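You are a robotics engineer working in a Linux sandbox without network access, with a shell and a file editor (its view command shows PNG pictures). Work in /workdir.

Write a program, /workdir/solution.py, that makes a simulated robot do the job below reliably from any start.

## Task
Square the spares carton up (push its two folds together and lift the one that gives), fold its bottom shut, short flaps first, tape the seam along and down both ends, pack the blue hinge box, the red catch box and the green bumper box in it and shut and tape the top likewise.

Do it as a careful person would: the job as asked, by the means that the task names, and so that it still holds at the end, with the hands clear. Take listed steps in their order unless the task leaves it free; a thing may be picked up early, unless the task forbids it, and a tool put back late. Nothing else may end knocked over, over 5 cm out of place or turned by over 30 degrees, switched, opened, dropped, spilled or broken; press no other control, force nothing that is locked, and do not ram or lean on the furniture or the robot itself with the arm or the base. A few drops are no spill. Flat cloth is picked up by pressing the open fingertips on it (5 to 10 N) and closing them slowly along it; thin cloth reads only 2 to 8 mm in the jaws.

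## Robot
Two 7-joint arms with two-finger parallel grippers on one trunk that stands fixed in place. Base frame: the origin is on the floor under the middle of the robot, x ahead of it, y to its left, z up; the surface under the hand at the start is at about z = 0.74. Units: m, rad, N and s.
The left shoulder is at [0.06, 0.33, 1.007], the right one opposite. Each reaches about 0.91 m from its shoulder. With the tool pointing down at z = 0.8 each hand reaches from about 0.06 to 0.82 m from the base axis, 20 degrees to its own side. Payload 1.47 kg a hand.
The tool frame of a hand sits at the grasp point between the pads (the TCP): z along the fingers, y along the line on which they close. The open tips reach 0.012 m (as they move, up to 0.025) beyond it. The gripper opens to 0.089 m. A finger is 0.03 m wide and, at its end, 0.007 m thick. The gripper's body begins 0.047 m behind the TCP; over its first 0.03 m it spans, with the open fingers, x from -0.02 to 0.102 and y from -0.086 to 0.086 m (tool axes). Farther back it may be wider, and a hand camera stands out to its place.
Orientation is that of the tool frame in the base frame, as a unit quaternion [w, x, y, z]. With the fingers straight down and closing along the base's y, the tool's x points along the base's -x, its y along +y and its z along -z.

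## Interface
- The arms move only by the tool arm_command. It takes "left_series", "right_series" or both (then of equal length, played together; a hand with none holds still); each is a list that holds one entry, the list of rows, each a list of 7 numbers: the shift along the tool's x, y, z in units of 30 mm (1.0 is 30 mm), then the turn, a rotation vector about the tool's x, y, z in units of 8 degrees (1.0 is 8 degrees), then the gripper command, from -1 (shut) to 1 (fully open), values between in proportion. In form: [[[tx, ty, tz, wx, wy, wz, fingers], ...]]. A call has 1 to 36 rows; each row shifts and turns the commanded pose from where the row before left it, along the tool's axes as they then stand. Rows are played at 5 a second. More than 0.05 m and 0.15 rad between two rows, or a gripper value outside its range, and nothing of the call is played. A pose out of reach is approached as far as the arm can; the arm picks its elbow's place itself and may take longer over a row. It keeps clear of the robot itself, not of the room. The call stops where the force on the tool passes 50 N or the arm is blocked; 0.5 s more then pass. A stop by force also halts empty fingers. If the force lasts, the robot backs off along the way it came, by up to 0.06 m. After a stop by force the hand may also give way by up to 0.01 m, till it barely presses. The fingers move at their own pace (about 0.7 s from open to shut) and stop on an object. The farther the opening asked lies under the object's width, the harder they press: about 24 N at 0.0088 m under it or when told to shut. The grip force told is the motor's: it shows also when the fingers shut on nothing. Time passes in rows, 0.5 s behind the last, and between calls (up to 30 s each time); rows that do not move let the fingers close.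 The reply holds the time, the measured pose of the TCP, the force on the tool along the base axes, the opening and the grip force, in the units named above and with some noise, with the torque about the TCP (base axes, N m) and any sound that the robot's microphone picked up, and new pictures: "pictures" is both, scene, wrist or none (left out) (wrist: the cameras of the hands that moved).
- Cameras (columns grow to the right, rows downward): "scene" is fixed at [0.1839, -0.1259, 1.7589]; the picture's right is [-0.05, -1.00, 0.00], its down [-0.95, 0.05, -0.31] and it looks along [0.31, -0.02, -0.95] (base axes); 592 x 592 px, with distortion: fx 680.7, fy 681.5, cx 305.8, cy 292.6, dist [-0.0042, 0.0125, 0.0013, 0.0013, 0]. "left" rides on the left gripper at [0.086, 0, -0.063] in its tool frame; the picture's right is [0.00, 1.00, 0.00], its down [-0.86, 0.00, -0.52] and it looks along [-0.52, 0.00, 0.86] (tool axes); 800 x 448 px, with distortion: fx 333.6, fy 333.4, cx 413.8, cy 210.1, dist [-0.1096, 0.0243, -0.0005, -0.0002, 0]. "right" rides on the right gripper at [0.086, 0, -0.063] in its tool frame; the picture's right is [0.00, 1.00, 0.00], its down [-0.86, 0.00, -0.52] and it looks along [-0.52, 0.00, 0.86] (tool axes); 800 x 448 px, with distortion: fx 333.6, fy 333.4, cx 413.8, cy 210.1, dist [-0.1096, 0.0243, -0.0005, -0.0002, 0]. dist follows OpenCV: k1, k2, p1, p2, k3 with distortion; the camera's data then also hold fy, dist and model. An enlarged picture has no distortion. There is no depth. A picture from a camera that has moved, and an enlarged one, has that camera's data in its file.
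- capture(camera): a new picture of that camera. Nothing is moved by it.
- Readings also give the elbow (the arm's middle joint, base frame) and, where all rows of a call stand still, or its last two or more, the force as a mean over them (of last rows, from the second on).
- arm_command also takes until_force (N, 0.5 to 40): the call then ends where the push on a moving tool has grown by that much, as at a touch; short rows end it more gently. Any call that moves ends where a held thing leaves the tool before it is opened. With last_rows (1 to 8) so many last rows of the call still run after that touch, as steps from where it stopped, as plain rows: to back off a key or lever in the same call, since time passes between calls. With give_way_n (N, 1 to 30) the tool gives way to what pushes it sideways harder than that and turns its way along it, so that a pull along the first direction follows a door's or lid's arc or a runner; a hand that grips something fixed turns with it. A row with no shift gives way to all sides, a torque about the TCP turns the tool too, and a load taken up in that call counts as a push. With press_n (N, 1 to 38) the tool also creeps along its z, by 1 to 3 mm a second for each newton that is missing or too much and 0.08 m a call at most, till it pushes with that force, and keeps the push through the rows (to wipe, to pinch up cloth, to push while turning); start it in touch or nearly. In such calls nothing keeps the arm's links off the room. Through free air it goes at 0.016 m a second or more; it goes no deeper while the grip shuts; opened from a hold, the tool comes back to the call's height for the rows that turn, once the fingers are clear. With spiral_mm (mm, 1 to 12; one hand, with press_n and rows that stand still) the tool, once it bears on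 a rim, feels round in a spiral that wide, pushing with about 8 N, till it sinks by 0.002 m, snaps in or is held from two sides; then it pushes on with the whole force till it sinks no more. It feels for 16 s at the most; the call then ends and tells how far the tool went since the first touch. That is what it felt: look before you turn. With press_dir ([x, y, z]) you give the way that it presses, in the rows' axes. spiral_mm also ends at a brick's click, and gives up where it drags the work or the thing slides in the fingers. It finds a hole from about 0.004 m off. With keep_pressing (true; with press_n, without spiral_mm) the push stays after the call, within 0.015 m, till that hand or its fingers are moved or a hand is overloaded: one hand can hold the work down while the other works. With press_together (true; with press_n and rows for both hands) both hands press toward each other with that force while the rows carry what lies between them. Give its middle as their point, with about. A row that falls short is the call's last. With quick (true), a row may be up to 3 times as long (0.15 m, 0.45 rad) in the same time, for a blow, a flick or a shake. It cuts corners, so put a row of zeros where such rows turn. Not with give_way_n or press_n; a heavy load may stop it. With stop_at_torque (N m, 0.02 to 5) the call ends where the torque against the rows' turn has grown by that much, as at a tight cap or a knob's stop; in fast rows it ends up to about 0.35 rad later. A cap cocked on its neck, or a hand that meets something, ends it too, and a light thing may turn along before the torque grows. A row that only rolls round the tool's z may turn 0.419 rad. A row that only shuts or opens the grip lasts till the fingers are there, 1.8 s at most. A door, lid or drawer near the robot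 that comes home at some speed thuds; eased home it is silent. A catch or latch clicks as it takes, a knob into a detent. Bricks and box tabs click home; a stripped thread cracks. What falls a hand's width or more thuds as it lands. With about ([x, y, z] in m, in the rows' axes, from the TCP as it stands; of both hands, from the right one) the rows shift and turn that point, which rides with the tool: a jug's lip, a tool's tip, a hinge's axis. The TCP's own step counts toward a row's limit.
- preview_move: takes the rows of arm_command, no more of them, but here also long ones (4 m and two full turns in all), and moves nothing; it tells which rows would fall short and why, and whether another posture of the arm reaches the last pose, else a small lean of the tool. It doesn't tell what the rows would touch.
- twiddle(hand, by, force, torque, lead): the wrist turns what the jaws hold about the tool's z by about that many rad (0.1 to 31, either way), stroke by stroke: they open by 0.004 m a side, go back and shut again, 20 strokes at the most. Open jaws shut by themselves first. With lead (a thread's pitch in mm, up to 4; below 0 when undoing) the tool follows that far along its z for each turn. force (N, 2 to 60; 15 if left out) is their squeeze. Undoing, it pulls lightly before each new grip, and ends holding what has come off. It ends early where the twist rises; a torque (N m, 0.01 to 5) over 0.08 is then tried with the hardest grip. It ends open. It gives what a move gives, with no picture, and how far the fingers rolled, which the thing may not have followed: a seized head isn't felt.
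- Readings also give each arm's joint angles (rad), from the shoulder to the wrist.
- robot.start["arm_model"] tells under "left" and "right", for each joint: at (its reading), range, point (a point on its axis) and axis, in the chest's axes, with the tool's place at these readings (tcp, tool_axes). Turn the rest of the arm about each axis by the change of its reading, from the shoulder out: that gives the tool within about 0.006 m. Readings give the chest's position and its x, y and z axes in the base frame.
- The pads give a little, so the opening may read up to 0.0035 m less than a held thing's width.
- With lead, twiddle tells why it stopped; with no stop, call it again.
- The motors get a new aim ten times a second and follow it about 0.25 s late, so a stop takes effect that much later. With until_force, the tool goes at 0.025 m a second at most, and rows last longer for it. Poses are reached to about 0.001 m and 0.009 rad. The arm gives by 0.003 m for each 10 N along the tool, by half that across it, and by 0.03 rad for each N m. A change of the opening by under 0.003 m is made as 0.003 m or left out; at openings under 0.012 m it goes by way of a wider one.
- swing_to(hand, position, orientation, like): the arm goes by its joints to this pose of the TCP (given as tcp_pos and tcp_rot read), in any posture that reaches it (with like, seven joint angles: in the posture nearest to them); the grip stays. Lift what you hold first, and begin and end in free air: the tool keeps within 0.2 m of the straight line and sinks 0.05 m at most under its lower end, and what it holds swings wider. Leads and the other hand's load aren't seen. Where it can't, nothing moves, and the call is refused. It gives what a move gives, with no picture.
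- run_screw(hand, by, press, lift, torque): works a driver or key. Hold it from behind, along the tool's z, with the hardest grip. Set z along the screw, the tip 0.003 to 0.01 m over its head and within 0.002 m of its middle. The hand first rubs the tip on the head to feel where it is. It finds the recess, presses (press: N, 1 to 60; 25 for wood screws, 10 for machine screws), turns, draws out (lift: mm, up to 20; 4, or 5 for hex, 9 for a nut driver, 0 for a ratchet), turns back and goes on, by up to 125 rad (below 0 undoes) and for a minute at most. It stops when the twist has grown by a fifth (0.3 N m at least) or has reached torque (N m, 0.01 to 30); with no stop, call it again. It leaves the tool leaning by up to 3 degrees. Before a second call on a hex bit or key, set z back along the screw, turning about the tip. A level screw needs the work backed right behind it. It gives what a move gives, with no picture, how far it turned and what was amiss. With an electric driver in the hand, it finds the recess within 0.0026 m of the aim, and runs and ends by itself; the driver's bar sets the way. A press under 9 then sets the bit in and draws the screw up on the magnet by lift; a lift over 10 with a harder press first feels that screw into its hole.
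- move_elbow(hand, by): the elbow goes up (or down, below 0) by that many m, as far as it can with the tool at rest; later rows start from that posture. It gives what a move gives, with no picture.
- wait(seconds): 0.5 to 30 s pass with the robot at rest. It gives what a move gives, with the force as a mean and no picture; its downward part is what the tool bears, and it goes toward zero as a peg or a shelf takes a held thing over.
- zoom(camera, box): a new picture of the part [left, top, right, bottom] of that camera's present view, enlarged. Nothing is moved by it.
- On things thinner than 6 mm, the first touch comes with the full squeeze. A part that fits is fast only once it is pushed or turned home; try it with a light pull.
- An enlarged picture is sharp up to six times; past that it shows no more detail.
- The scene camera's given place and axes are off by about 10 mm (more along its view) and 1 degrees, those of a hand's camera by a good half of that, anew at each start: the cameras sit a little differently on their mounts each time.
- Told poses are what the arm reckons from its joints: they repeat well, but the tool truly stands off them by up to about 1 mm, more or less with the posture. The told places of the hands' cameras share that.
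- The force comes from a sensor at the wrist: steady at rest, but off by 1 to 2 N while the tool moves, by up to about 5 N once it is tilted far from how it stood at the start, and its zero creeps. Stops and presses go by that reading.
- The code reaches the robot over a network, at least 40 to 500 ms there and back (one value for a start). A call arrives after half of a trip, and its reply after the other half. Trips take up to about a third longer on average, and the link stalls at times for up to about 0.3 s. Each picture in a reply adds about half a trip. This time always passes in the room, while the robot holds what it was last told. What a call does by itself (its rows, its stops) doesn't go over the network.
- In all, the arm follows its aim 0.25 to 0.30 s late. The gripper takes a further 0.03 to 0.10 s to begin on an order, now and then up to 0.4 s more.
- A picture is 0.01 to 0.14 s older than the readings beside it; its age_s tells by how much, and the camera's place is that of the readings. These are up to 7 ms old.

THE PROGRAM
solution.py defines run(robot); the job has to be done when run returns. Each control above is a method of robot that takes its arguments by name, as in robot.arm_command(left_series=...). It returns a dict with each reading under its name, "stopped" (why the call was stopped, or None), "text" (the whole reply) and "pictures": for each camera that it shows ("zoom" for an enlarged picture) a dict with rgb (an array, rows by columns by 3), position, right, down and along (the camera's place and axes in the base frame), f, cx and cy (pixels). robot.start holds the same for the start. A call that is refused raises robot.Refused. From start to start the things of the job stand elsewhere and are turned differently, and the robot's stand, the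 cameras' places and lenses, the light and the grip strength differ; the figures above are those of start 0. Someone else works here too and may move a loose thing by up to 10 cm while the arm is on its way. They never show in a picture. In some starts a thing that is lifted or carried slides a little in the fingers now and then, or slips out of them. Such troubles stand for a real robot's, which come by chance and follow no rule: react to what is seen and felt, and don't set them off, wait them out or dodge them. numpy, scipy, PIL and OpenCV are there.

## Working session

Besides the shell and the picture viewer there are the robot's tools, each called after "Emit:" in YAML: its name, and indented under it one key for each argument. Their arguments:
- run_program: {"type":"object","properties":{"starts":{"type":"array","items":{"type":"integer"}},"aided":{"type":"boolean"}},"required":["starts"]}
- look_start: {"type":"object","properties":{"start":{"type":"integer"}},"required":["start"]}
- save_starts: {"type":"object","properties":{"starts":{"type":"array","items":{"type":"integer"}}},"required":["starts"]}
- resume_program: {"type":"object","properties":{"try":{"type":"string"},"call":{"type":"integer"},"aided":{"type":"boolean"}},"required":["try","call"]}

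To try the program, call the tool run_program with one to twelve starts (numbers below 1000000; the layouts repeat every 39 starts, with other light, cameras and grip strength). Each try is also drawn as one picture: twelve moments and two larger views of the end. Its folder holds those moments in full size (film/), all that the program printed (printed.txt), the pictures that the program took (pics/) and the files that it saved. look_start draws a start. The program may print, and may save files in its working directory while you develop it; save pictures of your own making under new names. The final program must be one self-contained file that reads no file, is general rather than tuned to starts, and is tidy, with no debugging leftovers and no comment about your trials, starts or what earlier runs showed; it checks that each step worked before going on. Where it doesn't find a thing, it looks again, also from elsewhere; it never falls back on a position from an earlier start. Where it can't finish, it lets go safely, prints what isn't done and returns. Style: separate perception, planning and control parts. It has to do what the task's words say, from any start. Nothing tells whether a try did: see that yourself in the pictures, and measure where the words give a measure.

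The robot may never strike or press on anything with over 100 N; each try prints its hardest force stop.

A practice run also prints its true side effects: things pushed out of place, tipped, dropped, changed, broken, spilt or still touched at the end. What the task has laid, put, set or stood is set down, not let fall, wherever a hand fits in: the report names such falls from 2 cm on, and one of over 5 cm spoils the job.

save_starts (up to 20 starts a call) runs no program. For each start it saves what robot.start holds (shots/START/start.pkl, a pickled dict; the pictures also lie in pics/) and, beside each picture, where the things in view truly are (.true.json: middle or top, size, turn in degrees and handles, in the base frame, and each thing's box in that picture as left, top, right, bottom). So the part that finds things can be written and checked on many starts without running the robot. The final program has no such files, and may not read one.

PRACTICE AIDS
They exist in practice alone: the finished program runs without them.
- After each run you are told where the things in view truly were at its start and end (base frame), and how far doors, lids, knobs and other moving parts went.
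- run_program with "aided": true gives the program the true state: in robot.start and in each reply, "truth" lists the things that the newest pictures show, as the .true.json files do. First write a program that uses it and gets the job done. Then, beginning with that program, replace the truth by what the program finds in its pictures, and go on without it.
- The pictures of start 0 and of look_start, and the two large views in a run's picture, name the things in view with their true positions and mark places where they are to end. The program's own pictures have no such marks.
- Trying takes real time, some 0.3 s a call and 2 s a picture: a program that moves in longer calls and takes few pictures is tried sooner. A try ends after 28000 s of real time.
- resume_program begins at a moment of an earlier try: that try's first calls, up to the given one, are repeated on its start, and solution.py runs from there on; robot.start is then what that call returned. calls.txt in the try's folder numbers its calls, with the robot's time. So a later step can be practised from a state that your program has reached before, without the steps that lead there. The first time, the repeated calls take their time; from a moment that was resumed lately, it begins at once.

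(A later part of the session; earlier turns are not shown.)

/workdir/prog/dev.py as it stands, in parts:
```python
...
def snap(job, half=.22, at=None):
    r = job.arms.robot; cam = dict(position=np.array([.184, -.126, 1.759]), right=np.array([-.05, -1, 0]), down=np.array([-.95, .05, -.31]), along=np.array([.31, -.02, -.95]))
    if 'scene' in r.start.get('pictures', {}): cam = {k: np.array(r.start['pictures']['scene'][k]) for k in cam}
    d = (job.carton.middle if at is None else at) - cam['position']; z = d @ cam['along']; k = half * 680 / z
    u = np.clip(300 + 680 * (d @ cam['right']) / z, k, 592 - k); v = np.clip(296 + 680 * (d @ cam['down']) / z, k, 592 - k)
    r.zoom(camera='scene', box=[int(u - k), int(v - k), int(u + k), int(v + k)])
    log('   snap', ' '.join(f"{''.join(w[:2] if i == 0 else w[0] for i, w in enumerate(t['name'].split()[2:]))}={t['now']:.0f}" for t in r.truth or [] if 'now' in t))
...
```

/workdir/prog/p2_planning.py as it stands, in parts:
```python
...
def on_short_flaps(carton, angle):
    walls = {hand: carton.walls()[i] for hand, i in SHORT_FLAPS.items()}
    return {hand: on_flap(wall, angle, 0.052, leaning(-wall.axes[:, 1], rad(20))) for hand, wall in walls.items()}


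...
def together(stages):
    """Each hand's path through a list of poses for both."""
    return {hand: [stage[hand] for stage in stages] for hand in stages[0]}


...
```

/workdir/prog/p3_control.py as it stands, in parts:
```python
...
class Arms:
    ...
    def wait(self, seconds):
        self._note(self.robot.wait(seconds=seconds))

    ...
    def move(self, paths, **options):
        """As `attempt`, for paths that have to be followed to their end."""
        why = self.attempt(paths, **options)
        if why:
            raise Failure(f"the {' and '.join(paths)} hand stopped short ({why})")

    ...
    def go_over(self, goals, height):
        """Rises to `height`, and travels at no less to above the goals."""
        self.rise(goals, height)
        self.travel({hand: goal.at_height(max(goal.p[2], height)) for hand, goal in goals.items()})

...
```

```bash
cd /workdir; cat prog/p3_control.py prog/dev.py; cat tools/mk.py tools/lg.sh
```

```text
# ======================================================================================
# Control
# ======================================================================================

ROW_SECONDS, ROW_SHIFT, ROW_TURN, MOST_ROWS = 0.2, 0.03, rad(8), 36


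class Arms:
    """Moves the two hands along paths given in the base frame, and keeps the latest readings."""

    def __init__(self, robot):
        self.robot = robot
        self.readings = {}
        self.sounds = []
        self._note(robot.start)
        self.models = {hand: ArmModel(robot.start, hand) for hand in HANDS}
        self.aim = {hand: self.pose(hand).opened(min(self.gap(hand), OPEN)) for hand in HANDS}

    # ---- readings

    def _note(self, reply):
        self.readings.update(reply)
        self.sounds += [sound.strip() for sound in (reply.get("heard") or "").split(",") if sound]
        return reply

    def pose(self, hand):
        w, x, y, z = self.readings[hand + "_tcp_rot"]
        return Pose(np.array(self.readings[hand + "_tcp_pos"]), Rotation.from_quat([x, y, z, w]).as_matrix())

    def force(self, hand):
        return np.array(self.readings[hand + "_ft_force"])

    def gap(self, hand):
        return self.readings[hand + "_finger_gap"]

    def joints(self, hand):
        return np.array(self.readings[hand + "_joint angles"])

    def heard(self, sound):
        """How often this sound has been heard so far."""
        return self.sounds.count(sound)

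    def picture(self, hand):
        return self._note(self.robot.capture(camera=hand))["pictures"][hand]

    def wait(self, seconds):
        self._note(self.robot.wait(seconds=seconds))

    # ---- motion

    def settle(self, *hands):
        """Takes the measured poses as the commanded ones: for hands that rest in free air."""
        for hand in hands:
            self.aim[hand] = self.pose(hand).opened(self.aim[hand].gap)

    def _rows(self, hand, poses):
        rows = []
        for pose in poses:
            last = self.aim[hand]
            self.aim[hand] = pose = pose.opened(last.gap if pose.gap is None else pose.gap)
            shift = last.R.T @ (pose.p - last.p) / ROW_SHIFT
            turn = rotation_vector(last.R.T @ pose.R) / ROW_TURN
            rows.append([*shift.tolist(), *turn.tolist(), float(np.clip(2 * pose.gap / OPEN - 1, -1, 1))])
        return rows

    def _play(self, paths, **options):
        """Plays one pose a row. Returns None, or why it ended early: "touch", "reach" or "blocked"."""
        row, count = 0, len(next(iter(paths.values())))
        while row < count:
            series = {hand + "_series": [self._rows(hand, path[row:row + MOST_ROWS])] for hand, path in paths.items()}
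            reply = self._note(self.robot.arm_command(pictures="none", **series, **options))
            stopped = reply["stopped"]
            if not stopped and "out of reach" not in reply["text"]:
                row += MOST_ROWS
                continue
            self.settle(*paths)
            if not stopped:
                return "reach"
            if "left the tool" not in stopped:
                return "touch" if "as much as was asked" in stopped else "blocked"
            # This is also told when fingers merely cease to press on something; loads are checked by the gap.
            row += max(int(re.search(r"row (\d+)", stopped).group(1)) - 1, 0)
        return None

    def attempt(self, paths, speed=0.15, spin=0.6, hold=1, **options):
        """Goes through each hand's waypoints, the hands in step. Returns None, or why it ended early."""
        paths = {hand: path if isinstance(path, list) else [path] for hand, path in paths.items()}
        rows = {hand: [] for hand in paths}
        here = {hand: self.aim[hand] for hand in paths}
        for i in range(max(map(len, paths.values()))):
            there = {hand: path[min(i, len(path) - 1)] for hand, path in paths.items()}
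            turns = {hand: rotation_vector(here[hand].R.T @ there[hand].R) for hand in paths}
            seconds = max(max(norm(there[hand].p - here[hand].p) / speed, norm(turns[hand]) / spin) for hand in paths)
            steps = max(1, math.ceil(seconds / ROW_SECONDS))
            for hand in paths:
                a, b = here[hand], there[hand]
                rows[hand] += [Pose(a.p + (b.p - a.p) * s, a.R @ rotation(turns[hand] * s), b.gap)
                               for s in np.arange(1, steps + 1) / steps]
            here = there
        return self._play({hand: path + path[-1:] * hold for hand, path in rows.items()}, **options)

    def move(self, paths, **options):
        """As `attempt`, for paths that have to be followed to their end."""
        why = self.attempt(paths, **options)
        if why:
            raise Failure(f"the {' and '.join(paths)} hand stopped short ({why})")

    def touch(self, hand, goal, force=3.0, speed=0.025):
        """Goes toward `goal` until the hand meets something. Tells whether it did."""
        why = self.attempt({hand: goal}, speed=speed, hold=0, until_force=force)
        if why == "reach":
            raise Failure(f"the {hand} hand cannot reach far enough")
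        return why is not None

    def push(self, wanted, most, give=0.0006, free=None):
        """Shifts the hands in short steps until each pushes as wanted: {hand: [(direction, force), ...]}.

        `give` is about how far a hand yields for each newton, and `free` what it felt before it touched.
        Tells whether they got there within the distance `most`.
        """
        free = free or {hand: self.force(hand) for hand in wanted}
        start = dict(self.aim)
        for _ in range(30):
            steps = {hand: np.zeros(3) for hand in wanted}
            for hand, pushes in wanted.items():
                for way, force in pushes:
                    missing = force + (self.force(hand) - free[hand]) @ way
                    if abs(missing) > 0.8 + 0.06 * force:
                        steps[hand] += way * np.clip(missing * give, -0.006, 0.006)
            if not any(step.any() for step in steps.values()):
                return True
            if any(norm(self.aim[hand].p - start[hand].p) > most for hand in wanted):
                break
            self.move({hand: self.aim[hand].moved(step) for hand, step in steps.items()}, speed=0.03)
        return False

    def set_gap(self, hand, gap):
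        self._play({hand: [self.aim[hand].opened(gap)] * 3})

    def rise(self, hands, height):
        """Lifts those of the hands that are lower straight up to `height`."""
        low = {hand: self.aim[hand].at_height(height) for hand in hands if self.aim[hand].p[2] < height - 0.005}
        if low:
            self.move(low, speed=0.2, hold=0)

    def travel(self, goals):
        """Goes straight through free air, each wrist turning the way round that its joints allow."""
        paths = {hand: self.models[hand].transit(self.joints(hand), self.aim[hand], goal)
                 for hand, goal in goals.items()}
        why = "reach"
        if all(paths.values()):
            count = max(map(len, paths.values()))
            why = self._play({hand: path + path[-1:] * (count + 2 - len(path)) for hand, path in paths.items()})
        if why == "blocked":
            raise Failure("a hand met something on its way")
        for hand, goal in goals.items():
            if why:
                self.swing(hand, goal)
            self.settle(hand)

    def go_over(self, goals, height):
        """Rises to `height`, and travels at no less to above the goals."""
        self.rise(goals, height)
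        self.travel({hand: goal.at_height(max(goal.p[2], height)) for hand, goal in goals.items()})

    def swing(self, hand, goal):
        """Goes to `goal` by the joints, into the arm's usual posture."""
        x, y, z, w = Rotation.from_matrix(goal.R).as_quat().tolist()
        like, _ = self.models[hand].posture(goal)
        try:
            self._note(self.robot.swing_to(hand=hand, position=goal.p.tolist(), orientation=[w, x, y, z],
                                           like=like.tolist()))
        except self.robot.Refused as refusal:
            raise Failure(f"the {hand} arm finds no way: {refusal}") from None
        self.settle(hand)
        self.move({hand: goal})
        self.settle(hand)


# ================= DEV HARNESS (not part of the final program) =================
import base64, pickle, time, traceback, os, functools
from scipy.optimize import least_squares
LOGF = open('log.txt', 'w')
def log(*a): print(*a, file=LOGF, flush=True)
def f3(v, n=3): return '(' + ','.join(('%.' + str(n) + 'f') % x for x in v) + ')'
def show(t):
    if isinstance(t, Carton): return f"{t.stance} {f3(t.xy,4)} h{math.degrees(t.heading):.1f} a{math.degrees(t.corner):.1f} {f3(np.degrees(t.flaps),0)}"
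    if isinstance(t, Box): return f"{t.colour} {f3(t.xy,4)} h{math.degrees(t.heading):.1f}"
    if isinstance(t, Gun): return f"gun {f3(t.xy,4)} h{math.degrees(t.heading):.1f}"
    if isinstance(t, Pose): return f"pose {f3(t.p,4)} z{f3(t.R[:,2])}"
    return str(t)
class Spy:
    def __init__(s, r, n, model):
        s._r = r; s.n = n; s.start = dict(r.start); s.Refused = r.Refused; s.job = None; s.truth = None
        if model: s.start.update(model)
    def __getattr__(s, name):
        def call(**k):
            try: r = getattr(s._r, name)(**k)
            except s.Refused as e: s.n += 1; log(f'[{s.n}] {name} REFUSED {e}'); raise
            s.n += 1; s.truth = r.get('truth')
            if name in ('capture', 'zoom'): return r
            B = np.c_[s.job.carton.along, s.job.carton.across, Z] if s.job and s.job.carton else np.eye(3)
            o = f"[{s.n}] {r['clock']:.0f}s " + (name if name != 'arm_command' else 'x%d' % len([v for kk, v in k.items() if 'series' in kk][0][0]))
            for h in HANDS:
                F = B.T @ r[h + '_ft_force']
                if h + '_series' in k or norm(F) > 4 or k.get('hand') == h:
                    o += f" |{h[0]} F{f3(F,1)}"
                    if s.job and h + '_series' in k:
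                        e = B.T @ (np.array(r[h + '_tcp_pos']) - s.job.arms.aim[h].p) * 1000
                        if norm(e) > 1.5: o += f" e{f3(e,0)}"
                        w, x, y, z = r[h + '_tcp_rot']; e = np.degrees(B.T @ rotation_vector(Rotation.from_quat([x, y, z, w]).as_matrix() @ s.job.arms.aim[h].R.T))
                        if norm(e) > .8: o += f" r{f3(e,1)}"
                    if r[h + '_gripper_force'] > 3 and r[h + '_finger_gap'] > .003: o += ' g%.1f' % (r[h + '_finger_gap'] * 1000)
            odd = [l for l in r['text'].split('\n') if not l.startswith(('left_', 'right_', 'chest', 'clock', 'left joints', 'right joints'))]
            if odd: o += ' !! ' + ' '.join(odd).replace('approached as far as the arm can', '').replace('the force on the tool changed by as much as was asked', 'touch').split('; the commanded')[0][:160]
            log(o); return r
        return call

class TView:
    pass
def things(views):
    return {t['name']: t for v in views for t in (v.truth or [])}
def true_carton(views, guess):
    T = {k.replace('spares carton', '').strip(): t for k, t in things(views).items() if 'carton' in k}
    if guess is None or guess.stance == LYING and not guess.flaps.any():
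        t = T['inside']; h = rad(t['yaw'])
        a = rad(T['left wall']['now']) if 'left wall' in T else (rad(180 - T['back wall']['now']) if 'back wall' in T else guess.corner)
        return Carton(LYING, np.array(t['top'][:2]) + .045 * level(h + pi / 2)[:2], h if guess is None else guess.heading + wrap(h - guess.heading), a)
    F = [t for k, t in T.items() if k.endswith('flap')]; P = np.array([t['pivot'] for t in F])
    def hinges(c): return np.array([w.middle + e * w.axes[:, 2] * w.half[2] for e in (1, -1) for w in c.walls()])
    def res(v):
        H = hinges(guess.with_parameters(np.r_[v, guess.flaps])); d = P[:, None] - H[None]
        return np.r_[d[np.arange(len(P)), np.linalg.norm(d, axis=2).argmin(1)].ravel(), 1e-3 * (v[3] - guess.corner)]
    v0 = guess.parameters()[:4].copy(); v0[:2] += (P.mean(0) - guess.middle)[:2] * (len(P) == 8)
    r = least_squares(res, v0); c = guess.with_parameters(np.r_[r.x, guess.flaps]); fl = guess.flaps.copy()
    for t, i in zip(F, np.linalg.norm(P[:, None] - hinges(c)[None], axis=2).argmin(1)): fl[i] = rad(t['now'])
    if abs(r.fun).max() > .004: log('   truth misfit', len(P), abs(r.fun).max())
    return replace(c, flaps=fl)
def true_box(views, colour):
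    t = [t for k, t in things(views).items() if k.startswith(colour) and 'box' in k]
    if t and t[0]['tilt'] > 3: log('   box tilted', t[0])
    return Box(colour, np.array(t[0]['centre'][:2]), rad(t[0]['yaw']), BOX_SIZES[colour]) if t else None
def true_gun(views):
    t = things(views).get('red tape gun')
    return Gun(np.array(t['centre'][:2]), rad(t['yaw'])) if t else None
def true_hold(view):
    t = things([view]).get('red tape gun'); p, R = view.tool.p, view.tool.R
    if not t: return None
    c = R.T @ (np.array(t['centre']) - p); h = R.T @ (np.array(t['handles'][0]) - p)
    v = GUN_HOLD.R.T @ Y; u = c - h; u = unit(u - v * (u @ v)); G = np.c_[u, v, np.cross(u, v)]
    return Pose(-G.T @ c, G.T)
def keep(spy, tag, views, **more):
    os.makedirs('looks', exist_ok=True)
    pickle.dump(dict(tag=tag, more={k: (type(v).__name__, v.__dict__) if hasattr(v, '__dict__') else v for k, v in more.items()},
                     views=[dict(v.raw, rgb=cv2.imencode('.png', v.raw['rgb'])[1], hand=v.hand, tool=(v.tool.p, v.tool.R), truth=v.truth) for v in views]),
                open(f'looks/{spy.n:04d}_{tag}_{len(os.listdir("looks"))}.pkl', 'wb'))
class TruthEyes:
    def __init__(s, arms): s.arms = arms
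    def take(s, *hands):
        out = []
        for h in hands:
            v = TView(); v.raw = s.arms.picture(h); v.hand = h; v.truth = s.arms.robot.truth; v.tool = s.arms.pose(h); out.append(v)
        return out
    def _r(s, tag, views, result, **more):
        keep(s.arms.robot, tag, views, result=result, **more); log('  >>', tag, show(result)); return result
    def flat_carton(s, views): return s._r('flat', views, true_carton(views, None))
    def calibrate(s, views, c): return s._r('calibrate', views, true_carton(views, None))
    def carton(s, views, guess): return s._r('carton', views, true_carton(views, guess), guess=guess)
    def box(s, views, colour, near=None): return s._r('box', views[-2:], true_box(views, colour), colour=colour)
    def gun(s, views): return s._r('gun', views[-2:], true_gun(views))
    def gun_hold(s, view): return s._r('hold', [view], true_hold(view))
if DEV['truth']: Eyes = TruthEyes

def pack_state(job):
    def enc(o):
        if isinstance(o, (Carton, Box, Gun, Pose, Grasp)): return ('@', type(o).__name__, o.__dict__)
        if isinstance(o, dict): return {k: enc(v) for k, v in o.items()}
        return o
    return dict(job={k: enc(v) for k, v in job.__dict__.items() if k not in ('arms', 'eyes')}, aim=enc(job.arms.aim),
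                eyes={k: v for k, v in job.eyes.__dict__.items() if k != 'arms'}, n=job.arms.robot.n,
                model={k: job.arms.robot.start[k] for k in ('arm_model', 'chest position', 'chest axes')})
def dec(o):
    if isinstance(o, tuple) and len(o) == 3 and isinstance(o[0], str) and o[0] == '@': return globals()[o[1]](**o[2])
    if isinstance(o, dict): return {k: dec(v) for k, v in o.items()}
    return o
def traced(name, f):
    @functools.wraps(f)
    def g(self, *a, **k):
        log(f'-- {name}', *[show(x) for x in a if not isinstance(x, (dict, list))], f'@{self.arms.robot.n}')
        pickle.dump(pack_state(self), open(f'states/{self.arms.robot.n:04d}.pkl', 'wb'))
        return f(self, *a, **k)
    return g
os.makedirs('states', exist_ok=True)
for _n, _f in list(vars(Job).items()):
    if callable(_f) and not _n.startswith('_') and _n not in ('steps', 'look', 'others', 'holds', 'set_down', 'see_box', 'see_carton'): setattr(Job, _n, traced(_n, _f))
def snap(job, half=.22, at=None):
    r = job.arms.robot; cam = dict(position=np.array([.184, -.126, 1.759]), right=np.array([-.05, -1, 0]), down=np.array([-.95, .05, -.31]), along=np.array([.31, -.02, -.95]))
    if 'scene' in r.start.get('pictures', {}): cam = {k: np.array(r.start['pictures']['scene'][k]) for k in cam}
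    d = (job.carton.middle if at is None else at) - cam['position']; z = d @ cam['along']; k = half * 680 / z
    u = np.clip(300 + 680 * (d @ cam['right']) / z, k, 592 - k); v = np.clip(296 + 680 * (d @ cam['down']) / z, k, 592 - k)
    r.zoom(camera='scene', box=[int(u - k), int(v - k), int(u + k), int(v + k)])
    log('   snap', ' '.join(f"{''.join(w[:2] if i == 0 else w[0] for i, w in enumerate(t['name'].split()[2:]))}={t['now']:.0f}" for t in r.truth or [] if 'now' in t))
def run(robot):
    st = pickle.loads(base64.b64decode(DEV['state'])) if DEV['state'] else None
    spy = Spy(robot, st['n'] if st else 0, st and st['model']); job = Job(spy); spy.job = job; t0 = time.process_time()
    if st: job.__dict__.update(dec(st['job'])); job.arms.aim = dec(st['aim']); job.eyes.__dict__.update(st['eyes'])
    try:
        if 'experiment' in globals(): experiment(job)
        else:
            for i, (name, step) in list(enumerate(job.steps()))[DEV['first']:DEV['last']]:
                log(f'==== step {i} {name} @{spy.n}'); step()
        log('FINISHED')
    except Exception as e:
        log('FAILED', ''.join(traceback.format_exception(e)[-4:]) if not isinstance(e, Failure) else repr(e) + ' in ' + '>'.join(f.name for f in traceback.extract_tb(e.__traceback__) if f.name != 'g'))
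        print('FAILED', repr(e))
        try: snap(job, .3)
        except Exception: pass
    pickle.dump(pack_state(job), open(f'states/{spy.n:04d}.pkl', 'wb')); log('end @%d cpu %.0f' % (spy.n, time.process_time() - t0))
#!/usr/bin/env python3
"""mk.py final | mk.py [-t] [-s TRY:CALL] [-f first] [-l last] [-x exp.py]"""
import sys,argparse,base64,glob,os,py_compile
os.chdir('/workdir')
src=''.join(open(f).read() for f in sorted(glob.glob('prog/p[0-9]*.py')))
if sys.argv[1:]!=['final']:
    a=argparse.ArgumentParser(); a.add_argument('-t',action='store_true'); a.add_argument('-s'); a.add_argument('-f',type=int,default=0); a.add_argument('-l',type=int,default=99); a.add_argument('-x'); a=a.parse_args()
    st=None
    if a.s:
        t,n=a.s.split(':'); st=base64.b64encode(open(glob.glob(f'runs/{t}*/states/{int(n):04d}.pkl')[0],'rb').read()).decode()
    src+=f"\nDEV={dict(truth=a.t,state=st,first=a.f,last=a.l)!r}\n"+open('prog/dev.py').read()+(open(a.x).read() if a.x else '')
open('solution.py','w').write(src); py_compile.compile('solution.py',doraise=True); print('built',len(src.split('\n')))
#!/bin/bash
# lg.sh [run prefix] [grep pattern]: log of the newest run
d=$(ls -dt /workdir/runs/${1}*/ | head -1); echo $d; grep -E "${2:-.}" $d/log.txt | sed -E 's/([(,])-0\.0([,)])/\10\2/g; s/([(,])0\.0([,)])/\10\2/g' | cut -c1-${W:-220}
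```

```bash
cd /workdir; cat prog/p4_job.py
```

```text
# ======================================================================================
# The job
# ======================================================================================

class Job:
    def __init__(self, robot):
        self.arms = Arms(robot)
        self.eyes = Eyes(self.arms)
        self.carton = self.gun = None
        self.boxes = {}

    def steps(self):
        return [("finding the things", self.survey),
                ("squaring the carton", self.square_carton),
                ("standing it bottom up", self.stand_bottom_up),
                ("folding the bottom's short flaps", self.fold_short_flaps),
                ("folding the bottom's long flaps", self.fold_long_flaps),
                ("taping the bottom", self.tape),
                ("turning the carton over", self.turn_over),
                ("packing the boxes", self.pack),
                ("folding the top's short flaps", self.fold_short_flaps),
                ("folding the top's long flaps", self.fold_long_flaps),
                ("taping the top", self.tape)]

    # ---- looking

    @property
    def safe_height(self):
        """A height at which the hands pass over the carton."""
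        if not self.carton or self.carton.corner < rad(15):
            return 0.88
        return {LYING: 0.97, BOTTOM_UP: 1.05, UPRIGHT: 0.99}[self.carton.stance]

    def look(self, poses, height=None):
        self.arms.go_over(poses, self.safe_height if height is None else height)
        return self.eyes.take(*poses)

    def survey(self):
        for hand, pose in overviews(0.62).items():
            self.arms.swing(hand, pose)
        views = self.eyes.take(*HANDS)
        views += self.look(looks_at(on_table([0.50, -0.13])))
        views += self.look(looks_at(on_table([0.54, -0.13]), rad(35), 0.23, 0.26))
        self.carton = self.eyes.flat_carton(views)
        self.boxes = {colour: self.eyes.box(views, colour) for colour in BOX_SIZES}
        self.gun = self.eyes.gun(views)

    def see_carton(self, hands=HANDS, **expected):
        guess = replace(self.carton, **expected)
        self.carton = guess
        poses = looks_at(guess.middle)
        self.carton = self.eyes.carton(self.look({hand: poses[hand] for hand in hands}), guess)

    # ---- the boxes

    def others(self, colour):
        return [box for box in self.boxes.values() if box.colour != colour]

    def see_box(self, colour, hand, pose):
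        """Looks at a box from `pose`, and tells whether it lies about where it was thought to."""
        last = self.boxes[colour]
        box = self.eyes.box(self.look({hand: pose.opened(OPEN)}, 0.0), colour)
        self.boxes[colour] = replace(box, heading=last.heading + wrap(box.heading - last.heading, pi))
        return norm(box.xy - last.xy) < 0.02 and abs(self.boxes[colour].heading - last.heading) < rad(20)

    def holds(self, hand, width):
        return abs(self.arms.gap(hand) - width) < 0.006

    def pick_box(self, colour, grasp):
        """Takes the box and lifts it. Tells whether that worked."""
        arms, hand = self.arms, grasp.hand
        hover = grasp.pose(self.boxes[colour]).moved(Z * HOVER).opened(OPEN)
        arms.go_over({hand: hover}, self.safe_height)
        arms.move({hand: hover})
        if not self.see_box(colour, hand, hover):
            return False
        box = self.boxes[colour]
        pose = grasp.pose(box)
        arms.move({hand: pose.moved(Z * 0.035)})
        if not arms.touch(hand, pose, force=5.0):
            arms.set_gap(hand, SHUT)
            if self.holds(hand, grasp.width(box)):
                arms.move({hand: arms.aim[hand].moved(Z * 0.05)}, speed=0.1)
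                if self.holds(hand, grasp.width(box)):
                    return True
        arms.set_gap(hand, pose.gap)
        arms.move({hand: hover})
        return False

    def set_down(self, hand, pose, gap):
        """Lowers what the hand holds from just above `pose` until it stands, and opens the jaws to `gap`."""
        self.arms.touch(hand, pose.moved(-Z * 0.008).opened(None), force=2.5, speed=0.015)
        self.arms.set_gap(hand, gap)

    def park_box(self, colour):
        """Moves a box to a free place beside the work, or toward it. Tells whether there was a way to try."""
        arms, box, others = self.arms, self.boxes[colour], self.others(colour)
        grasp = moving_grasp(box, others, arms.models)
        place = grasp and parking(box, grasp, others, self.carton, arms.models)
        if not place:
            return False
        if self.pick_box(colour, grasp):
            hand, pose = grasp.hand, grasp.pose(place)
            arms.go_over({hand: pose.opened(None)}, pose.p[2] + 0.06 if self.carton.corner < rad(15) else self.safe_height)
            arms.move({hand: pose.moved(Z * 0.008).opened(None)})
            self.set_down(hand, pose, pose.gap)
            arms.move({hand: pose.moved(Z * HOVER)})
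            self.boxes[colour] = place
            self.see_box(colour, hand, arms.aim[hand])
        return True

    def pull_box(self, colour):
        arms = self.arms
        hand = min(HANDS, key=lambda hand: norm(arms.models[hand].shoulder[:2] - self.boxes[colour].xy))
        hover = pull_path(self.boxes[colour], hand, arms.models)[0].moved(Z * 0.08).backed(0.05)
        arms.go_over({hand: hover}, self.safe_height)
        arms.move({hand: hover})
        self.see_box(colour, hand, hover)
        start, end = pull_path(self.boxes[colour], hand, arms.models)
        arms.move({hand: [start.moved(Z * 0.03), start.moved(Z * 0.003)]})
        arms.push({hand: [(-Z, 6.0)]}, most=0.02)
        arms.move({hand: end.at_height(arms.aim[hand].p[2])}, speed=0.06)
        arms.move({hand: end.moved(Z * 0.08).backed(0.05)})
        self.see_box(colour, hand, arms.aim[hand])

    def make_room(self, far_ones=False):
        """Parks the boxes that are in the way; if asked, also those that the left hand could not pack from there."""
        for _ in range(10):
            due = [box.colour for box in sorted(self.boxes.values(), key=lambda box: box.xy[0])
                   if in_the_way(box, self.carton)
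                   or far_ones and not packing_grasp(box, self.others(box.colour), self.arms.models)]
            if not due:
                return
            if not any(self.park_box(colour) for colour in due):
                self.pull_box(due[0])
        raise Failure("the boxes cannot be got out of the way")

    # ---- squaring

    def square_carton(self):
        for _ in range(8):
            carton, goal = self.carton, FOR_SQUARING
            if carton.corner > rad(76):
                return
            if carton.corner > rad(15):
                self.bend_past_square()
            elif norm(carton.middle - goal.middle) > 0.025 or abs(wrap(carton.heading - goal.heading)) > rad(8):
                self.make_room()
                self.slide_flat_carton(goal)
            else:
                self.make_room(far_ones=True)
                self.lift_fold()
        raise Failure("the carton does not come square")

    def slide_flat_carton(self, goal):
        arms, paths = self.arms, drag_path(self.carton, goal)
        starts = {hand: path[0] for hand, path in paths.items()}
        arms.go_over(starts, 0.88)
        arms.move(shifted(starts, Z * 0.008))
        arms.push({hand: [(-Z, 9.0)] for hand in HANDS}, most=0.03)
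        arms.move({hand: [pose.at_height(arms.aim[hand].p[2]) for pose in path] for hand, path in paths.items()},
                  speed=0.08)
        self.see_carton(xy=goal.xy, heading=goal.heading)

    def lift_fold(self):
        arms, carton = self.arms, self.carton
        leans = {"left": rad(8), "right": rad(17)}
        starts = {hand: at_fold(carton, hand, leans[hand], 0.012) for hand in HANDS}
        arms.go_over(starts, 0.86)
        arms.move(shifted(starts, Z * 0.004))
        free = {hand: arms.force(hand) for hand in HANDS}
        arms.push({hand: [(-Z, 3.0)] for hand in HANDS}, most=0.015)
        resting = dict(arms.aim)
        arms.push({hand: [(-SIDE[hand] * carton.along, 32.0), (-Z, 3.0)] for hand in HANDS}, most=0.06, free=free)
        squeeze = sum((resting[hand].p - arms.aim[hand].p) @ carton.along * SIDE[hand] - 0.012 for hand in HANDS) / 2
        touching = {hand: arms.aim[hand].moved(SIDE[hand] * carton.along * squeeze) for hand in HANDS}
        for corners in ((4,), (7,), (10,), (15,), (25,), (40,), (50, 60, 68)):
            arms.move(lift_path(carton, touching, squeeze, np.radians(corners)), speed=0.04)
        arms.move(lift_path(carton, touching, 0.0, np.radians([55, 40, 30])), speed=0.08)
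        arms.move({hand: arms.aim[hand].moved(SIDE[hand] * carton.along * 0.02) for hand in HANDS})
        self.see_carton(corner=rad(38))

    def bend_past_square(self):
        arms, carton = self.arms, self.carton

        def poses(corner):
            return {"left": backstop(carton, corner), "right": straddle(carton, corner, -0.005)}

        apart = {hand: pose.moved(SIDE[hand] * carton.along * 0.008) for hand, pose in poses(carton.corner).items()}
        arms.go_over(apart, self.safe_height)
        arms.move(apart, speed=0.1)
        if not arms.push({hand: [(-SIDE[hand] * carton.along, 3.0)] for hand in HANDS}, most=0.025):
            raise Failure("the hands do not find the folds")
        seated = {hand: arms.aim[hand].p - pose.p for hand, pose in poses(carton.corner).items()}
        carton = replace(carton, xy=carton.xy + (seated["left"] + seated["right"])[:2] / 2)
        for corners in np.split(np.linspace(carton.corner + rad(5), rad(95), 9), 3):
            arms.move(together([poses(corner) for corner in corners]), speed=0.05)
        arms.move({"right": straddle(carton, rad(95), 0.004)}, speed=0.03)
        back = arms.aim["left"]
        arms.move({"left": [back.moved(-carton.along * 0.04 + Z * 0.02), back.moved(-carton.along * 0.11 + Z * 0.07)]})
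        for corners in ((100, 108), (116, 124), (130, 135)):
            arms.move({"right": [straddle(carton, rad(a), 0.003) for a in corners]}, speed=0.04)
        arms.wait(3)
        arms.move({"right": [straddle(carton, rad(a), 0.0) for a in (125, 115, 105, 95)]
                   + [straddle(carton, rad(a), -0.006).moved(carton.along * 0.005) for a in (85, 72)]}, speed=0.06)
        self.see_carton(corner=rad(80))

    # ---- turning

    def carry(self, goal, *rolls):
        """Clamps the carton by its ends and sets it down as `goal`, the hands rolling from one angle to the other."""
        arms, carton, rolls = self.arms, self.carton, np.radians(rolls)
        apart = clamp(carton.middle, carton.heading, rolls[0], 0.03)
        arms.go_over(apart, self.safe_height)
        arms.move(apart)
        arms.move(clamp(carton.middle, carton.heading, rolls[0], 0.004), speed=0.06)
        if not arms.push({hand: [(-SIDE[hand] * carton.along, 11.0)] for hand in HANDS}, most=0.025):
            raise Failure("the hands do not find the carton's ends")
        spread = (arms.aim["right"].p - clamp(carton.middle, carton.heading, rolls[0])["right"].p) @ carton.along
        arms.move(carry_path(carton, goal, rolls, spread), speed=0.1)
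        arms.attempt(clamp(goal.middle - Z * 0.008, goal.heading, rolls[1], spread), speed=0.015, hold=0, until_force=2.5)
        arms.move({hand: arms.aim[hand].moved(SIDE[hand] * goal.along * 0.035) for hand in HANDS}, speed=0.05)
        self.carton = goal

    def stand_bottom_up(self):
        self.carry(FOR_TAPING, -68, 22)
        self.see_carton()

    def turn_over(self):
        shut, spread = np.full(4, pi / 2), np.zeros(4)
        self.carry(FOR_TURNING, 20, -70)
        self.see_carton(flaps=np.r_[spread, shut])
        self.carry(replace(FOR_TURNING, stance=UPRIGHT), 45, -45)
        self.see_carton(flaps=np.r_[spread, shut])
        self.carry(replace(FOR_TAPING, stance=UPRIGHT), 15, 15)
        self.see_carton(flaps=np.r_[spread, shut])

    # ---- folding

    def fold_short_flaps(self):
        arms, carton = self.arms, self.carton
        most = rad(149 if carton.stance == BOTTOM_UP else 138)
        arms.go_over(on_short_flaps(carton, rad(-25)), self.safe_height)
        arms.move(on_short_flaps(carton, rad(-25)))
        arms.move(together([on_short_flaps(carton, a) for a in np.linspace(rad(-15), most, 14)]), speed=0.05)
        arms.wait(2)
        arms.move(together([on_short_flaps(carton, a) for a in np.linspace(most, rad(65), 6)]), speed=0.08)
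        self.see_carton(flaps=np.r_[carton.flaps[0], rad(85), carton.flaps[2], rad(85), carton.flaps[4:]])

    def fold_long_flaps(self):
        arms, carton = self.arms, self.carton
        first = min(carton.flaps[0], carton.flaps[2]) - rad(30)
        arms.go_over(on_long_flaps(carton, first), self.safe_height)
        arms.move(on_long_flaps(carton, first))
        for angles in (np.linspace(first, rad(20), 5), np.radians([30, 40, 50]), np.radians([60, 70, 80, 88])):
            arms.move(together([on_long_flaps(carton, a) for a in angles]), speed=0.04)

    # ---- taping

    def pick_gun(self):
        arms = self.arms
        hover = gun_grasp(self.gun).moved(Z * 0.12).backed(0.03).opened(OPEN)
        arms.go_over({"right": hover}, self.safe_height)
        arms.move({"right": hover})
        self.gun = self.eyes.gun(self.eyes.take("right"))
        pose = gun_grasp(self.gun).opened(0.05)
        arms.move({"right": pose.moved(Z * 0.05)})
        arms.touch("right", pose, force=5.0)
        arms.set_gap("right", SHUT)
        arms.move({"right": arms.aim["right"].moved(Z * 0.10)}, speed=0.08)

    def put_gun_back(self, hold):
        arms = self.arms
        pose = gun_grasp(self.gun, hold)
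        arms.travel({"right": pose.moved(Z * 0.10)})
        arms.move({"right": pose.moved(Z * 0.012)}, speed=0.08)
        self.set_down("right", pose, 0.05)
        arms.move({"right": arms.aim["right"].moved(Z * 0.10)})

    def tape(self):
        arms = self.arms
        arms.push({"left": [(-Z, 12.0)]}, most=0.02)
        arms.move({"right": [on_long_flaps(self.carton, rad(a))["right"] for a in (70, 55, 35)]}, speed=0.06)
        flaps = self.carton.flaps.copy()
        flaps[:4] = np.radians([90, 90, 48, 90])
        self.see_carton(("right",), flaps=flaps)
        self.pick_gun()
        carry = carrying_pose(self.gun)
        arms.travel({"right": carry})
        hold = self.eyes.gun_hold(self.eyes.take("right")[0])
        self.lay_tape(hold)
        arms.travel({"right": carry})
        self.put_gun_back(self.eyes.gun_hold(self.eyes.take("right")[0]))
        arms.move({"left": arms.aim["left"].moved(Z * 0.04)}, speed=0.05)
        flaps[:4] = pi / 2
        self.see_carton(flaps=flaps)

    def lay_tape(self, hold):
        arms, carton = self.arms, self.carton
        end = LENGTH / 2 + CARD + ROLLER_RADIUS

        def at(along, up, tilt):
            return taping_pose(carton, hold, along, up, rad(tilt))

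        def go(*poses, speed=0.05):
            arms.move({"right": list(poses)}, speed=speed, spin=0.4)

        def press(way, force):
            before = arms.aim["right"].p
            if not arms.push({"right": [(way, force)]}, most=0.03, give=0.0009):
                raise Failure("the roller does not find the carton")
            return (arms.aim["right"].p - before) @ way

        arms.go_over({"right": at(-end - 0.015, 0.075, 22)}, at(0, 0.075, 22).p[2])
        go(at(-end - 0.015, 0.0, 8), at(-end - 0.012, -0.04, 2), at(-end - 0.005, -0.062, 0), speed=0.1)
        wall = -end - 0.005 + press(carton.along, 5.0)
        go(at(wall, -0.005, 6), speed=0.03)
        go(at(-end - 0.006, 0.0, 8), at(-end - 0.006, 0.065, 20), at(-0.092, 0.065, 20), speed=0.08)
        free = arms.force("right")
        go(at(-0.092, 0.014, 20), speed=0.04)
        arms.push({"right": [(-Z, 10.0)]}, most=0.03, give=0.0008, free={"right": free})
        top = 0.014 + arms.aim["right"].p[2] - at(-0.092, 0.014, 20).p[2]
        for along, tilt in ((-0.05, 27), (0.0, 38), (0.05, 50), (0.094, 58)):
            go(at(along, top, tilt), speed=0.04)
        go(at(0.105, 0.018, 58), at(end + 0.01, 0.012, 58), at(end + 0.012, -0.008, 58))
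        wall = end + 0.012 - press(-carton.along, 6.0)
        go(at(wall, -0.058, 58), speed=0.03)
        go(at(end + 0.01, -0.05, 58), at(end + 0.02, -0.04, 30))
        press(-carton.along, 4.0)
        go(at(end + 0.045, -0.02, 30), at(end + 0.045, 0.05, 20), speed=0.08)

    # ---- packing

    def splay_long_flaps(self):
        arms = self.arms
        pose = splaying_pose(self.carton).opened(SHUT)
        arms.go_over({"left": pose}, self.safe_height)
        arms.move({"left": pose}, speed=0.1)
        arms.move({"left": [pose.opened(gap) for gap in np.linspace(0.02, OPEN, 8)]})
        arms.wait(3)
        arms.move({"left": pose.moved(Z * 0.04)}, speed=0.05)
        self.see_carton(flaps=np.r_[np.radians([-20, 0, -20, 0]), self.carton.flaps[4:]])

    def pack_box(self, colour):
        arms, box = self.arms, self.boxes[colour]
        grasp = packing_grasp(box, self.others(colour), arms.models)
        self.pick_box(colour, grasp)
        pose = packing_pose(self.carton, grasp, box)
        above = pose.moved(Z * 0.19 + self.carton.along * 0.03 * np.sign(PACKING[colour][1]))
        arms.go_over({"left": above}, self.safe_height)
        arms.move({"left": above})
        for dz in (0.12, 0.08, 0.04, 0.02, 0.008):
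            arms.move({"left": pose.moved((above.p - pose.p) * dz / 0.19)}, speed=0.06)
        self.set_down("left", pose, box.size[1] + 0.006)
        arms.move({"left": [arms.aim["left"].backed(0.03), above]}, speed=0.06)
        del self.boxes[colour]
        self.see_carton()

    def pack(self):
        self.splay_long_flaps()
        for colour in BOX_SIZES:
            self.pack_box(colour)

    def let_go(self):
        pass


def run(robot):
    job = Job(robot)
    steps = job.steps()
    for i, (name, step) in enumerate(steps):
        try:
            step()
        except (Failure, robot.Refused) as failure:
            job.let_go()
            print(f"Stopped while {name}: {failure}. Not done: {', '.join(name for name, _ in steps[i:])}.")
            return
```

```bash
cd /workdir; tools/lg.sh 040 | tail -60; head -5 runs/040_start1/calls.txt; tail -22 runs/040_start1/calls.txt | cut -c1-150; ls runs/040_start1 runs/040_start1/states
```

```text
[95] 154s x10 |l F(-0.8,0.1,-0.8) |r F(0.3,0,-0.1)
[96] 157s x12 |l F(-0.6,0.2,-0.6) |r F(0.5,-0.1,-0.3)
[97] 158s x2 |l F(-0.6,0.1,-0.3) |r F(0.4,-0.1,-0.1)
[98] 159s x2 |l F(-1.0,-0.2,-0.4) |r F(0,-0.2,-0.1) e(1,1,0)
[99] 160s x2 |l F(-0.6,0.1,-0.7) |r F(0.3,-0.5,-0.4)
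[100] 161s x2 |l F(-0.4,0.5,-0.5) |r F(0.3,-0.4,0)
[101] 162s x2 |l F(-1.0,0.3,0.2) |r F(1.2,0,-0.2)
[102] 164s x2 |l F(-3.1,0.2,0.7) |r F(2.0,-0.3,-0.1)
[103] 165s x2 |l F(-3.2,0.4,0.9) |r F(2.1,-0.3,0)
[104] 166s x2 |l F(-1.8,-0.2,2.2) |r F(1.2,-0.2,-0.5)
[105] 167s x2 |l F(-3.1,-0.5,2.3) |r F(2.2,-0.5,-0.1)
[106] 168s x2 |l F(-3.2,-0.6,2.3) |r F(3.6,-0.5,0.7)
[107] 170s x9 |l F(-4.1,-1.2,2.1) e(-2,0,1) |r F(3.0,-0.6,-0.3)
[108] 173s x9 |l F(-2.9,-0.2,2.7) e(-1,1,2) |r F(4.2,0.1,0.9) e(2,0,1)
[109] 175s x7 |l F(-3.0,0.3,0.8) e(-2,1,0) |r F(4.2,0.1,3.3) e(0,1,3) g70.4
[110] 176s x3 |r F(3.1,0.4,4.3) e(0,1,3) g68.8
[111] 178s x6 |l F(-0.9,-0.1,-0.8) |r F(2.4,-0.4,4.9) g68.0
[112] 180s x5 |r F(1.3,-0.5,8.4) e(-2,1,5) g68.0
[113] 181s x5 |r F(-3.7,0.1,11.1) e(-5,1,8) r(0.6,1.0,0.2) g68.4
[114] 183s x5 |r F(1.2,-0.3,1.0) e(-0,-0,3) !! stopped in row 5 (right hand): the held thing left the tool
[115] 184s x1 |r F(-0.3,-1.0,4.7) e(-1,0,3)
[116] 188s wait |r F(0.3,-1.2,4.7)
[117] 191s x15 |r F(0.6,0.7,1.8)
[118] 193s x4 |l F(-0.2,0.2,-0.9) |r F(-0.1,-0.8,-0.5)
[119] 196s x12 |l F(-0.4,0.5,-0.1) e(0,2,-1) |r F(0.5,-0.6,-0.3)
  >> carton lying (0.5318,-0.0510) h-115.0 a87.1 (0,0,0,0,0,0,0,0)
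==== step 2 standing it bottom up @121
-- stand_bottom_up @121
-- carry bottom up (0.4400,-0.1800) h-127.0 a90.0 (0,0,0,0,0,0,0,0) -68 22 @121
[122] 202s x20 |l F(-0.8,0.1,-0.5) |r F(-1.2,-0.3,-0.1)
[123] 204s x7 |l F(-1.2,0.3,-0.7) |r F(-0.8,-0.2,-0.1) e(1,-1,-1)
[124] 206s x4 |l F(-1.1,0.3,-0.9) |r F(-1.1,0,0.1)
[125] 207s x3 |l F(-4.7,0,-0.5) e(-3,1,-0) |r F(3.5,-0.1,0.8) e(2,-1,-0)
[126] 208s x2 |l F(-10.1,0.1,-0.4) e(-8,1,-0) |r F(8.5,-0.5,-0.3) e(4,-0,-1)
[127] 209s x2 |l F(-11.1,-0.1,-0.1) e(-9,1,-1) |r F(8.8,-0.4,-0.3) e(4,-0,-0)
[128] 216s x32 |l F(-10.5,2.1,-0.8) e(-7,2,-1) |r F(10.1,-2.5,-0.3) e(4,1,-0)
[129] 218s x6 |l F(-3.3,0.5,-1.3) e(-9,2,9) |r F(2.6,-1.3,0) e(3,0,9) !! stopped in row 5 (right hand): touch
[130] 219s x5 |l F(-0.9,-0.3,-1.2) |r F(0,-0.5,-0.2)
[131] 221s x5 |l F(-0.8,-0.2,-1.4) |r F(0.1,-0.4,0.1)
[132] 225s x14 |l F(-0.7,0.3,-0.4) e(2,1,1) |r F(0.5,-0.2,-0.5)
  >> carton bottom up (0.4419,-0.1787) h-126.8 a89.9 (0,0,0,0,0,-0,0,0)
==== step 3 folding the bottom's short flaps @134
-- fold_short_flaps @134
[135] 228s x12 |l F(0,0.2,-0.3) |r F(0,0.3,-0.2) e(1,1,-2)
[136] 230s x4 |l F(-0.4,0.3,-0.6) |r F(-0.1,-0.4,-0.3)
[137] 235s x24 |l F(1.0,0.5,2.5) e(3,-0,2) |r F(-1.9,0.7,2.5) e(-2,-1,2)
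[138] 238s wait
[139] 240s x7 |l F(-0.1,0.2,-0.5) |r F(0.2,0,-0.4) e(-1,-0,1)
[140] 241s x3 |l F(-0.4,0,-0.3) |r F(0.4,-0.2,-0.2)
[141] 245s x12 |l F(-0.2,0.3,-0.2) |r F(0.4,-0.5,-0.4)
  >> carton bottom up (0.4422,-0.1760) h-127.2 a89.5 (0,85,0,81,1,-0,0,0)
==== step 4 folding the bottom's long flaps @143
-- fold_long_flaps @143
[144] 250s x17 |l F(-0.3,0.5,-0.1) |r F(2.2,-0.9,-0.9)
[145] 251s x4 |l F(-0.1,0.2,-0.2) |r F(2.1,-0.6,-1.1)
[146] 254s x10 |l F(-0.8,-6.9,-0.1) e(0,-3,-1) |r F(1.8,6.4,-0.8) e(1,4,1)
[147] 256s x7 |l F(-6.7,-37.3,21.0) e(2,-12,10) |r F(-1.0,37.7,10.4) e(4,24,12) r(2.8,0.5,-1.5)
[148] 258s x7 |l F(-0.2,-2.3,5.0) e(0,-0,4) |r F(1.7,-0.9,6.0) e(-1,-0,3)
FINISHED
end @148 cpu 3
1 4.4 s swing_to
2 5.5 s arm_command
3 9.2 s swing_to
4 10.3 s arm_command
5 10.4 s capture
127 208.9 s arm_command
128 215.9 s arm_command
129 217.5 s arm_command
130 219.1 s arm_command
131 220.8 s arm_command
132 224.6 s arm_command
133 224.8 s capture
134 224.9 s capture
135 228.5 s arm_command
136 229.9 s arm_command
137 235.4 s arm_command
138 238.0 s wait
139 240.0 s arm_command
140 241.4 s arm_command
141 244.9 s arm_command
142 245.0 s capture
143 245.2 s capture
144 249.8 s arm_command
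145 251.2 s arm_command
146 253.9 s arm_command
147 255.9 s arm_command
148 258.0 s arm_command
runs/040_start1:
calls.txt
film
film.png
log.txt
looks
pics
printed.txt
solution.py
states

runs/040_start1/states:
0094.pkl
0121.pkl
0134.pkl
0143.pkl
0148.pkl
```

```bash
cd /workdir; mkdir -p exp; cat > exp/x1.py <<'EOF'
def experiment(job):
    arms, carton = job.arms, job.carton
    arms.go_over(on_short_flaps(carton, rad(-25)), job.safe_height)
    arms.move(on_short_flaps(carton, rad(-25)))
    most = rad(143)
    arms.move(together([on_short_flaps(carton, a) for a in np.linspace(rad(-15), most, 14)]), speed=0.05)
    for hold in (10, 20, 30, 30):
        snap(job)
        arms.wait(hold)
        snap(job)
        arms.move(together([on_short_flaps(carton, a) for a in np.linspace(most, rad(70), 6)]), speed=0.08)
        snap(job)
        arms.move(together([on_short_flaps(carton, a) for a in np.linspace(rad(80), most, 6)]), speed=0.05)
EOF
tools/mk.py -t -s 040:134 -x exp/x1.py
```

```text
built 1300
```

Emit:
resume_program:
  try: "040_start1"
  call: 134
  aided: true

```text
start 1: the program ran to its end; ended at 347 s after 27 calls; force stops 0; side effects: spares carton left bottom is still touched; spares carton right bottom is still touched; picture: runs/041_start1/film.png
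truly, at the start (base frame, m): spares carton middle [0.59, -0.112, 0.742], turned -78.0 degrees; blue hinge box middle [0.642, 0.242, 0.758], turned -125.0 degrees; spares carton inside top [0.546, -0.121, 0.813], turned -78.0 degrees; red catch box middle [0.759, 0.272, 0.759], turned 149.0 degrees; green bumper box middle [0.694, 0.061, 0.754], turned 129.0 degrees; spares carton back bottom flap middle [0.534, -0.267, 0.751], turned to 0.0 degrees (shut 90.0, open 0.0); spares carton front bottom flap middle [0.505, -0.13, 0.742], turned to 0.0 degrees (shut 90.0, open 0.0); spares carton left bottom flap middle [0.503, -0.099, 0.748], turned to 0.0 degrees (shut 90.0, open 0.0); spares carton back wall middle [0.618, -0.249, 0.751], turned to 178.0 degrees (shut 90.0, open 0.0); spares carton left wall middle [0.584, -0.083, 0.748], turned to 2.0 degrees (shut 90.0, open 0.0); spares carton left top flap middle [0.664, -0.066, 0.748], turned to 0.0 degrees (shut 90.0, open 0.0); spares carton back top flap middle [0.703, -0.231, 0.751], turned to 0.0 degrees (shut 90.0, open 0.0); spares carton front top flap middle [0.674, -0.094, 0.742], turned to 0.0 degrees (shut 90.0, open 0.0)
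truly, at the end (base frame, m): spares carton middle [0.386, -0.131, 0.861], turned -127.0 degrees; blue hinge box middle [0.646, 0.311, 0.758], turned -170.0 degrees; spares carton inside top [0.443, -0.174, 0.906], turned -127.0 degrees; red catch box middle [0.759, 0.272, 0.759], turned 149.0 degrees; green bumper box middle [0.526, 0.31, 0.754], turned -170.0 degrees; spares carton right bottom flap middle [0.395, -0.24, 0.88], turned to 143.5 degrees (shut 90.0, open 0.0); spares carton left bottom flap middle [0.489, -0.112, 0.882], turned to 137.2 degrees (shut 90.0, open 0.0); spares carton right wall middle [0.382, -0.257, 0.861], turned to 88.8 degrees (shut 90.0, open 0.0); spares carton left wall middle [0.504, -0.093, 0.861], turned to 88.8 degrees (shut 90.0, open 0.0); spares carton back wall middle [0.5, -0.219, 0.861], turned to 91.2 degrees (shut 90.0, open 0.0); spares carton front bottom flap middle [0.386, -0.131, 0.948], turned to 0.1 degrees (shut 90.0, open 0.0); spares carton back bottom flap middle [0.5, -0.219, 0.948], turned to 0.0 degrees (shut 90.0, open 0.0); spares carton right top flap middle [0.382, -0.256, 0.779], turned to -0.0 degrees (shut 90.0, open 0.0); spares carton left top flap middle [0.504, -0.093, 0.779], turned to 0.0 degrees (shut 90.0, open 0.0); spares carton front top flap middle [0.386, -0.131, 0.775], turned to 0.8 degrees (shut 90.0, open 0.0); spares carton back top flap middle [0.5, -0.219, 0.775], turned to 0.2 degrees (shut 90.0, open 0.0)
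truly, parts that move: spares carton back bottom flap turns from 90 (shut) to 0 (open) degrees: 0 at the start, 0 to 0 on the way, 0 at the end; spares carton front bottom flap turns from 90 (shut) to 0 (open) degrees: 0 at the start, 0 to 0.2 on the way, 0.1 at the end; spares carton left bottom flap turns from 90 (shut) to 0 (open) degrees: 0 at the start, 0 to 137.6 on the way, 137.2 at the end; spares carton back wall turns from 90 (shut) to 0 (open) degrees: 178 at the start, 45 to 178 on the way, 91.2 at the end; spares carton left wall turns from 90 (shut) to 0 (open) degrees: 2 at the start, 2 to 135 on the way, 88.8 at the end; spares carton left top flap turns from 90 (shut) to 0 (open) degrees: 0 at the start, 0 to 0 on the way, 0 at the end; spares carton back top flap turns from 90 (shut) to 0 (open) degrees: 0 at the start, 0 to 0.4 on the way, 0.2 at the end; spares carton front top flap turns from 90 (shut) to 0 (open) degrees: 0 at the start, 0 to 0.8 on the way, 0.8 at the end
```

```bash
cd /workdir; tools/lg.sh 041; ls runs/041_start1/pics | tail -12
```

```text
/workdir/runs/041_start1/
[135] 228s x12 |l F(-0.1,0.2,-0.4) |r F(0.1,0.1,-0.5) e(0,1,-1)
[136] 230s x4 |l F(-0.3,0.2,-0.4) |r F(0,-0.1,-0.5)
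[137] 235s x23 |l F(0.7,-0.4,2.6) e(3,-0,3) |r F(-2.0,0.8,2.3) e(-2,-1,2)
   snap ribf=144 lebf=134 riw=89 lew=89 baw=91 frbf=0 babf=0 ritf=-0 letf=0 frtf=0 batf=0
[139] 246s wait
   snap ribf=145 lebf=134 riw=90 lew=90 baw=90 frbf=0 babf=0 ritf=-0 letf=0 frtf=0 batf=0
[141] 248s x7 |l F(-0.4,0.2,-0.9) |r F(0,-0.2,-0.6)
   snap lebf=81 ribf=88 frbf=0 babf=0 riw=89 lew=89 baw=91 ritf=-0 letf=0 frtf=1 batf=0
[143] 251s x8 |l F(1.4,1.1,1.3) |r F(-1.1,0.1,2.5) e(-2,-1,2)
   snap ribf=144 lebf=137 riw=89 lew=89 baw=91 frbf=0 babf=0 ritf=-0 letf=0 frtf=1 batf=0
[145] 271s wait
   snap ribf=144 lebf=137 riw=89 lew=89 baw=91 frbf=0 babf=0 ritf=-0 letf=0 frtf=1 batf=0
[147] 274s x7 |l F(0,0.0,-0.5) |r F(0.1,0.2,-0.2)
   snap lebf=83 ribf=88 frbf=0 babf=0 riw=89 lew=89 baw=91 ritf=-0 letf=0 frtf=1 batf=0
[149] 276s x8 |l F(1.3,1.6,1.0) |r F(-1.4,0.5,2.5) e(-1,-0,2)
   snap ribf=144 lebf=137 riw=89 lew=89 baw=91 frbf=0 babf=0 ritf=-0 letf=0 frtf=1 batf=0
[151] 307s wait
   snap ribf=144 lebf=138 riw=89 lew=89 baw=91 frbf=0 babf=0 ritf=-0 letf=0 frtf=1 batf=0
[153] 309s x7 |l F(-0.4,0.2,-0.6) |r F(-0.1,0,0.0) e(-1,-0,1)
   snap lebf=83 ribf=88 frbf=0 babf=0 riw=89 lew=89 baw=91 ritf=-0 letf=0 frtf=1 batf=0
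[155] 312s x8 |l F(0.9,-0.4,1.8) e(1,-1,0) |r F(-2.0,0.4,0.9) e(-1,-1,1)
   snap ribf=144 lebf=137 riw=89 lew=89 baw=91 frbf=0 babf=0 ritf=-0 letf=0 frtf=1 batf=0
[157] 342s wait
   snap ribf=144 lebf=137 riw=89 lew=89 baw=91 frbf=0 babf=0 ritf=-0 letf=0 frtf=1 batf=0
[159] 345s x7 |l F(-0.7,0.1,-0.8) e(1,-1,-0) |r F(-0.1,0.2,-0.4)
   snap lebf=83 ribf=88 frbf=0 babf=0 riw=89 lew=89 baw=91 ritf=-0 letf=0 frtf=1 batf=0
[161] 347s x8 |l F(0.6,-0.4,1.5) e(2,-1,0) |r F(-1.3,0.1,2.4) e(-2,-0,1)
FINISHED
end @161 cpu 1
185_zoom.json
185_zoom.png
188_zoom.json
188_zoom.png
190_zoom.json
190_zoom.png
192_zoom.json
192_zoom.png
195_zoom.json
195_zoom.png
197_zoom.json
197_zoom.png
```

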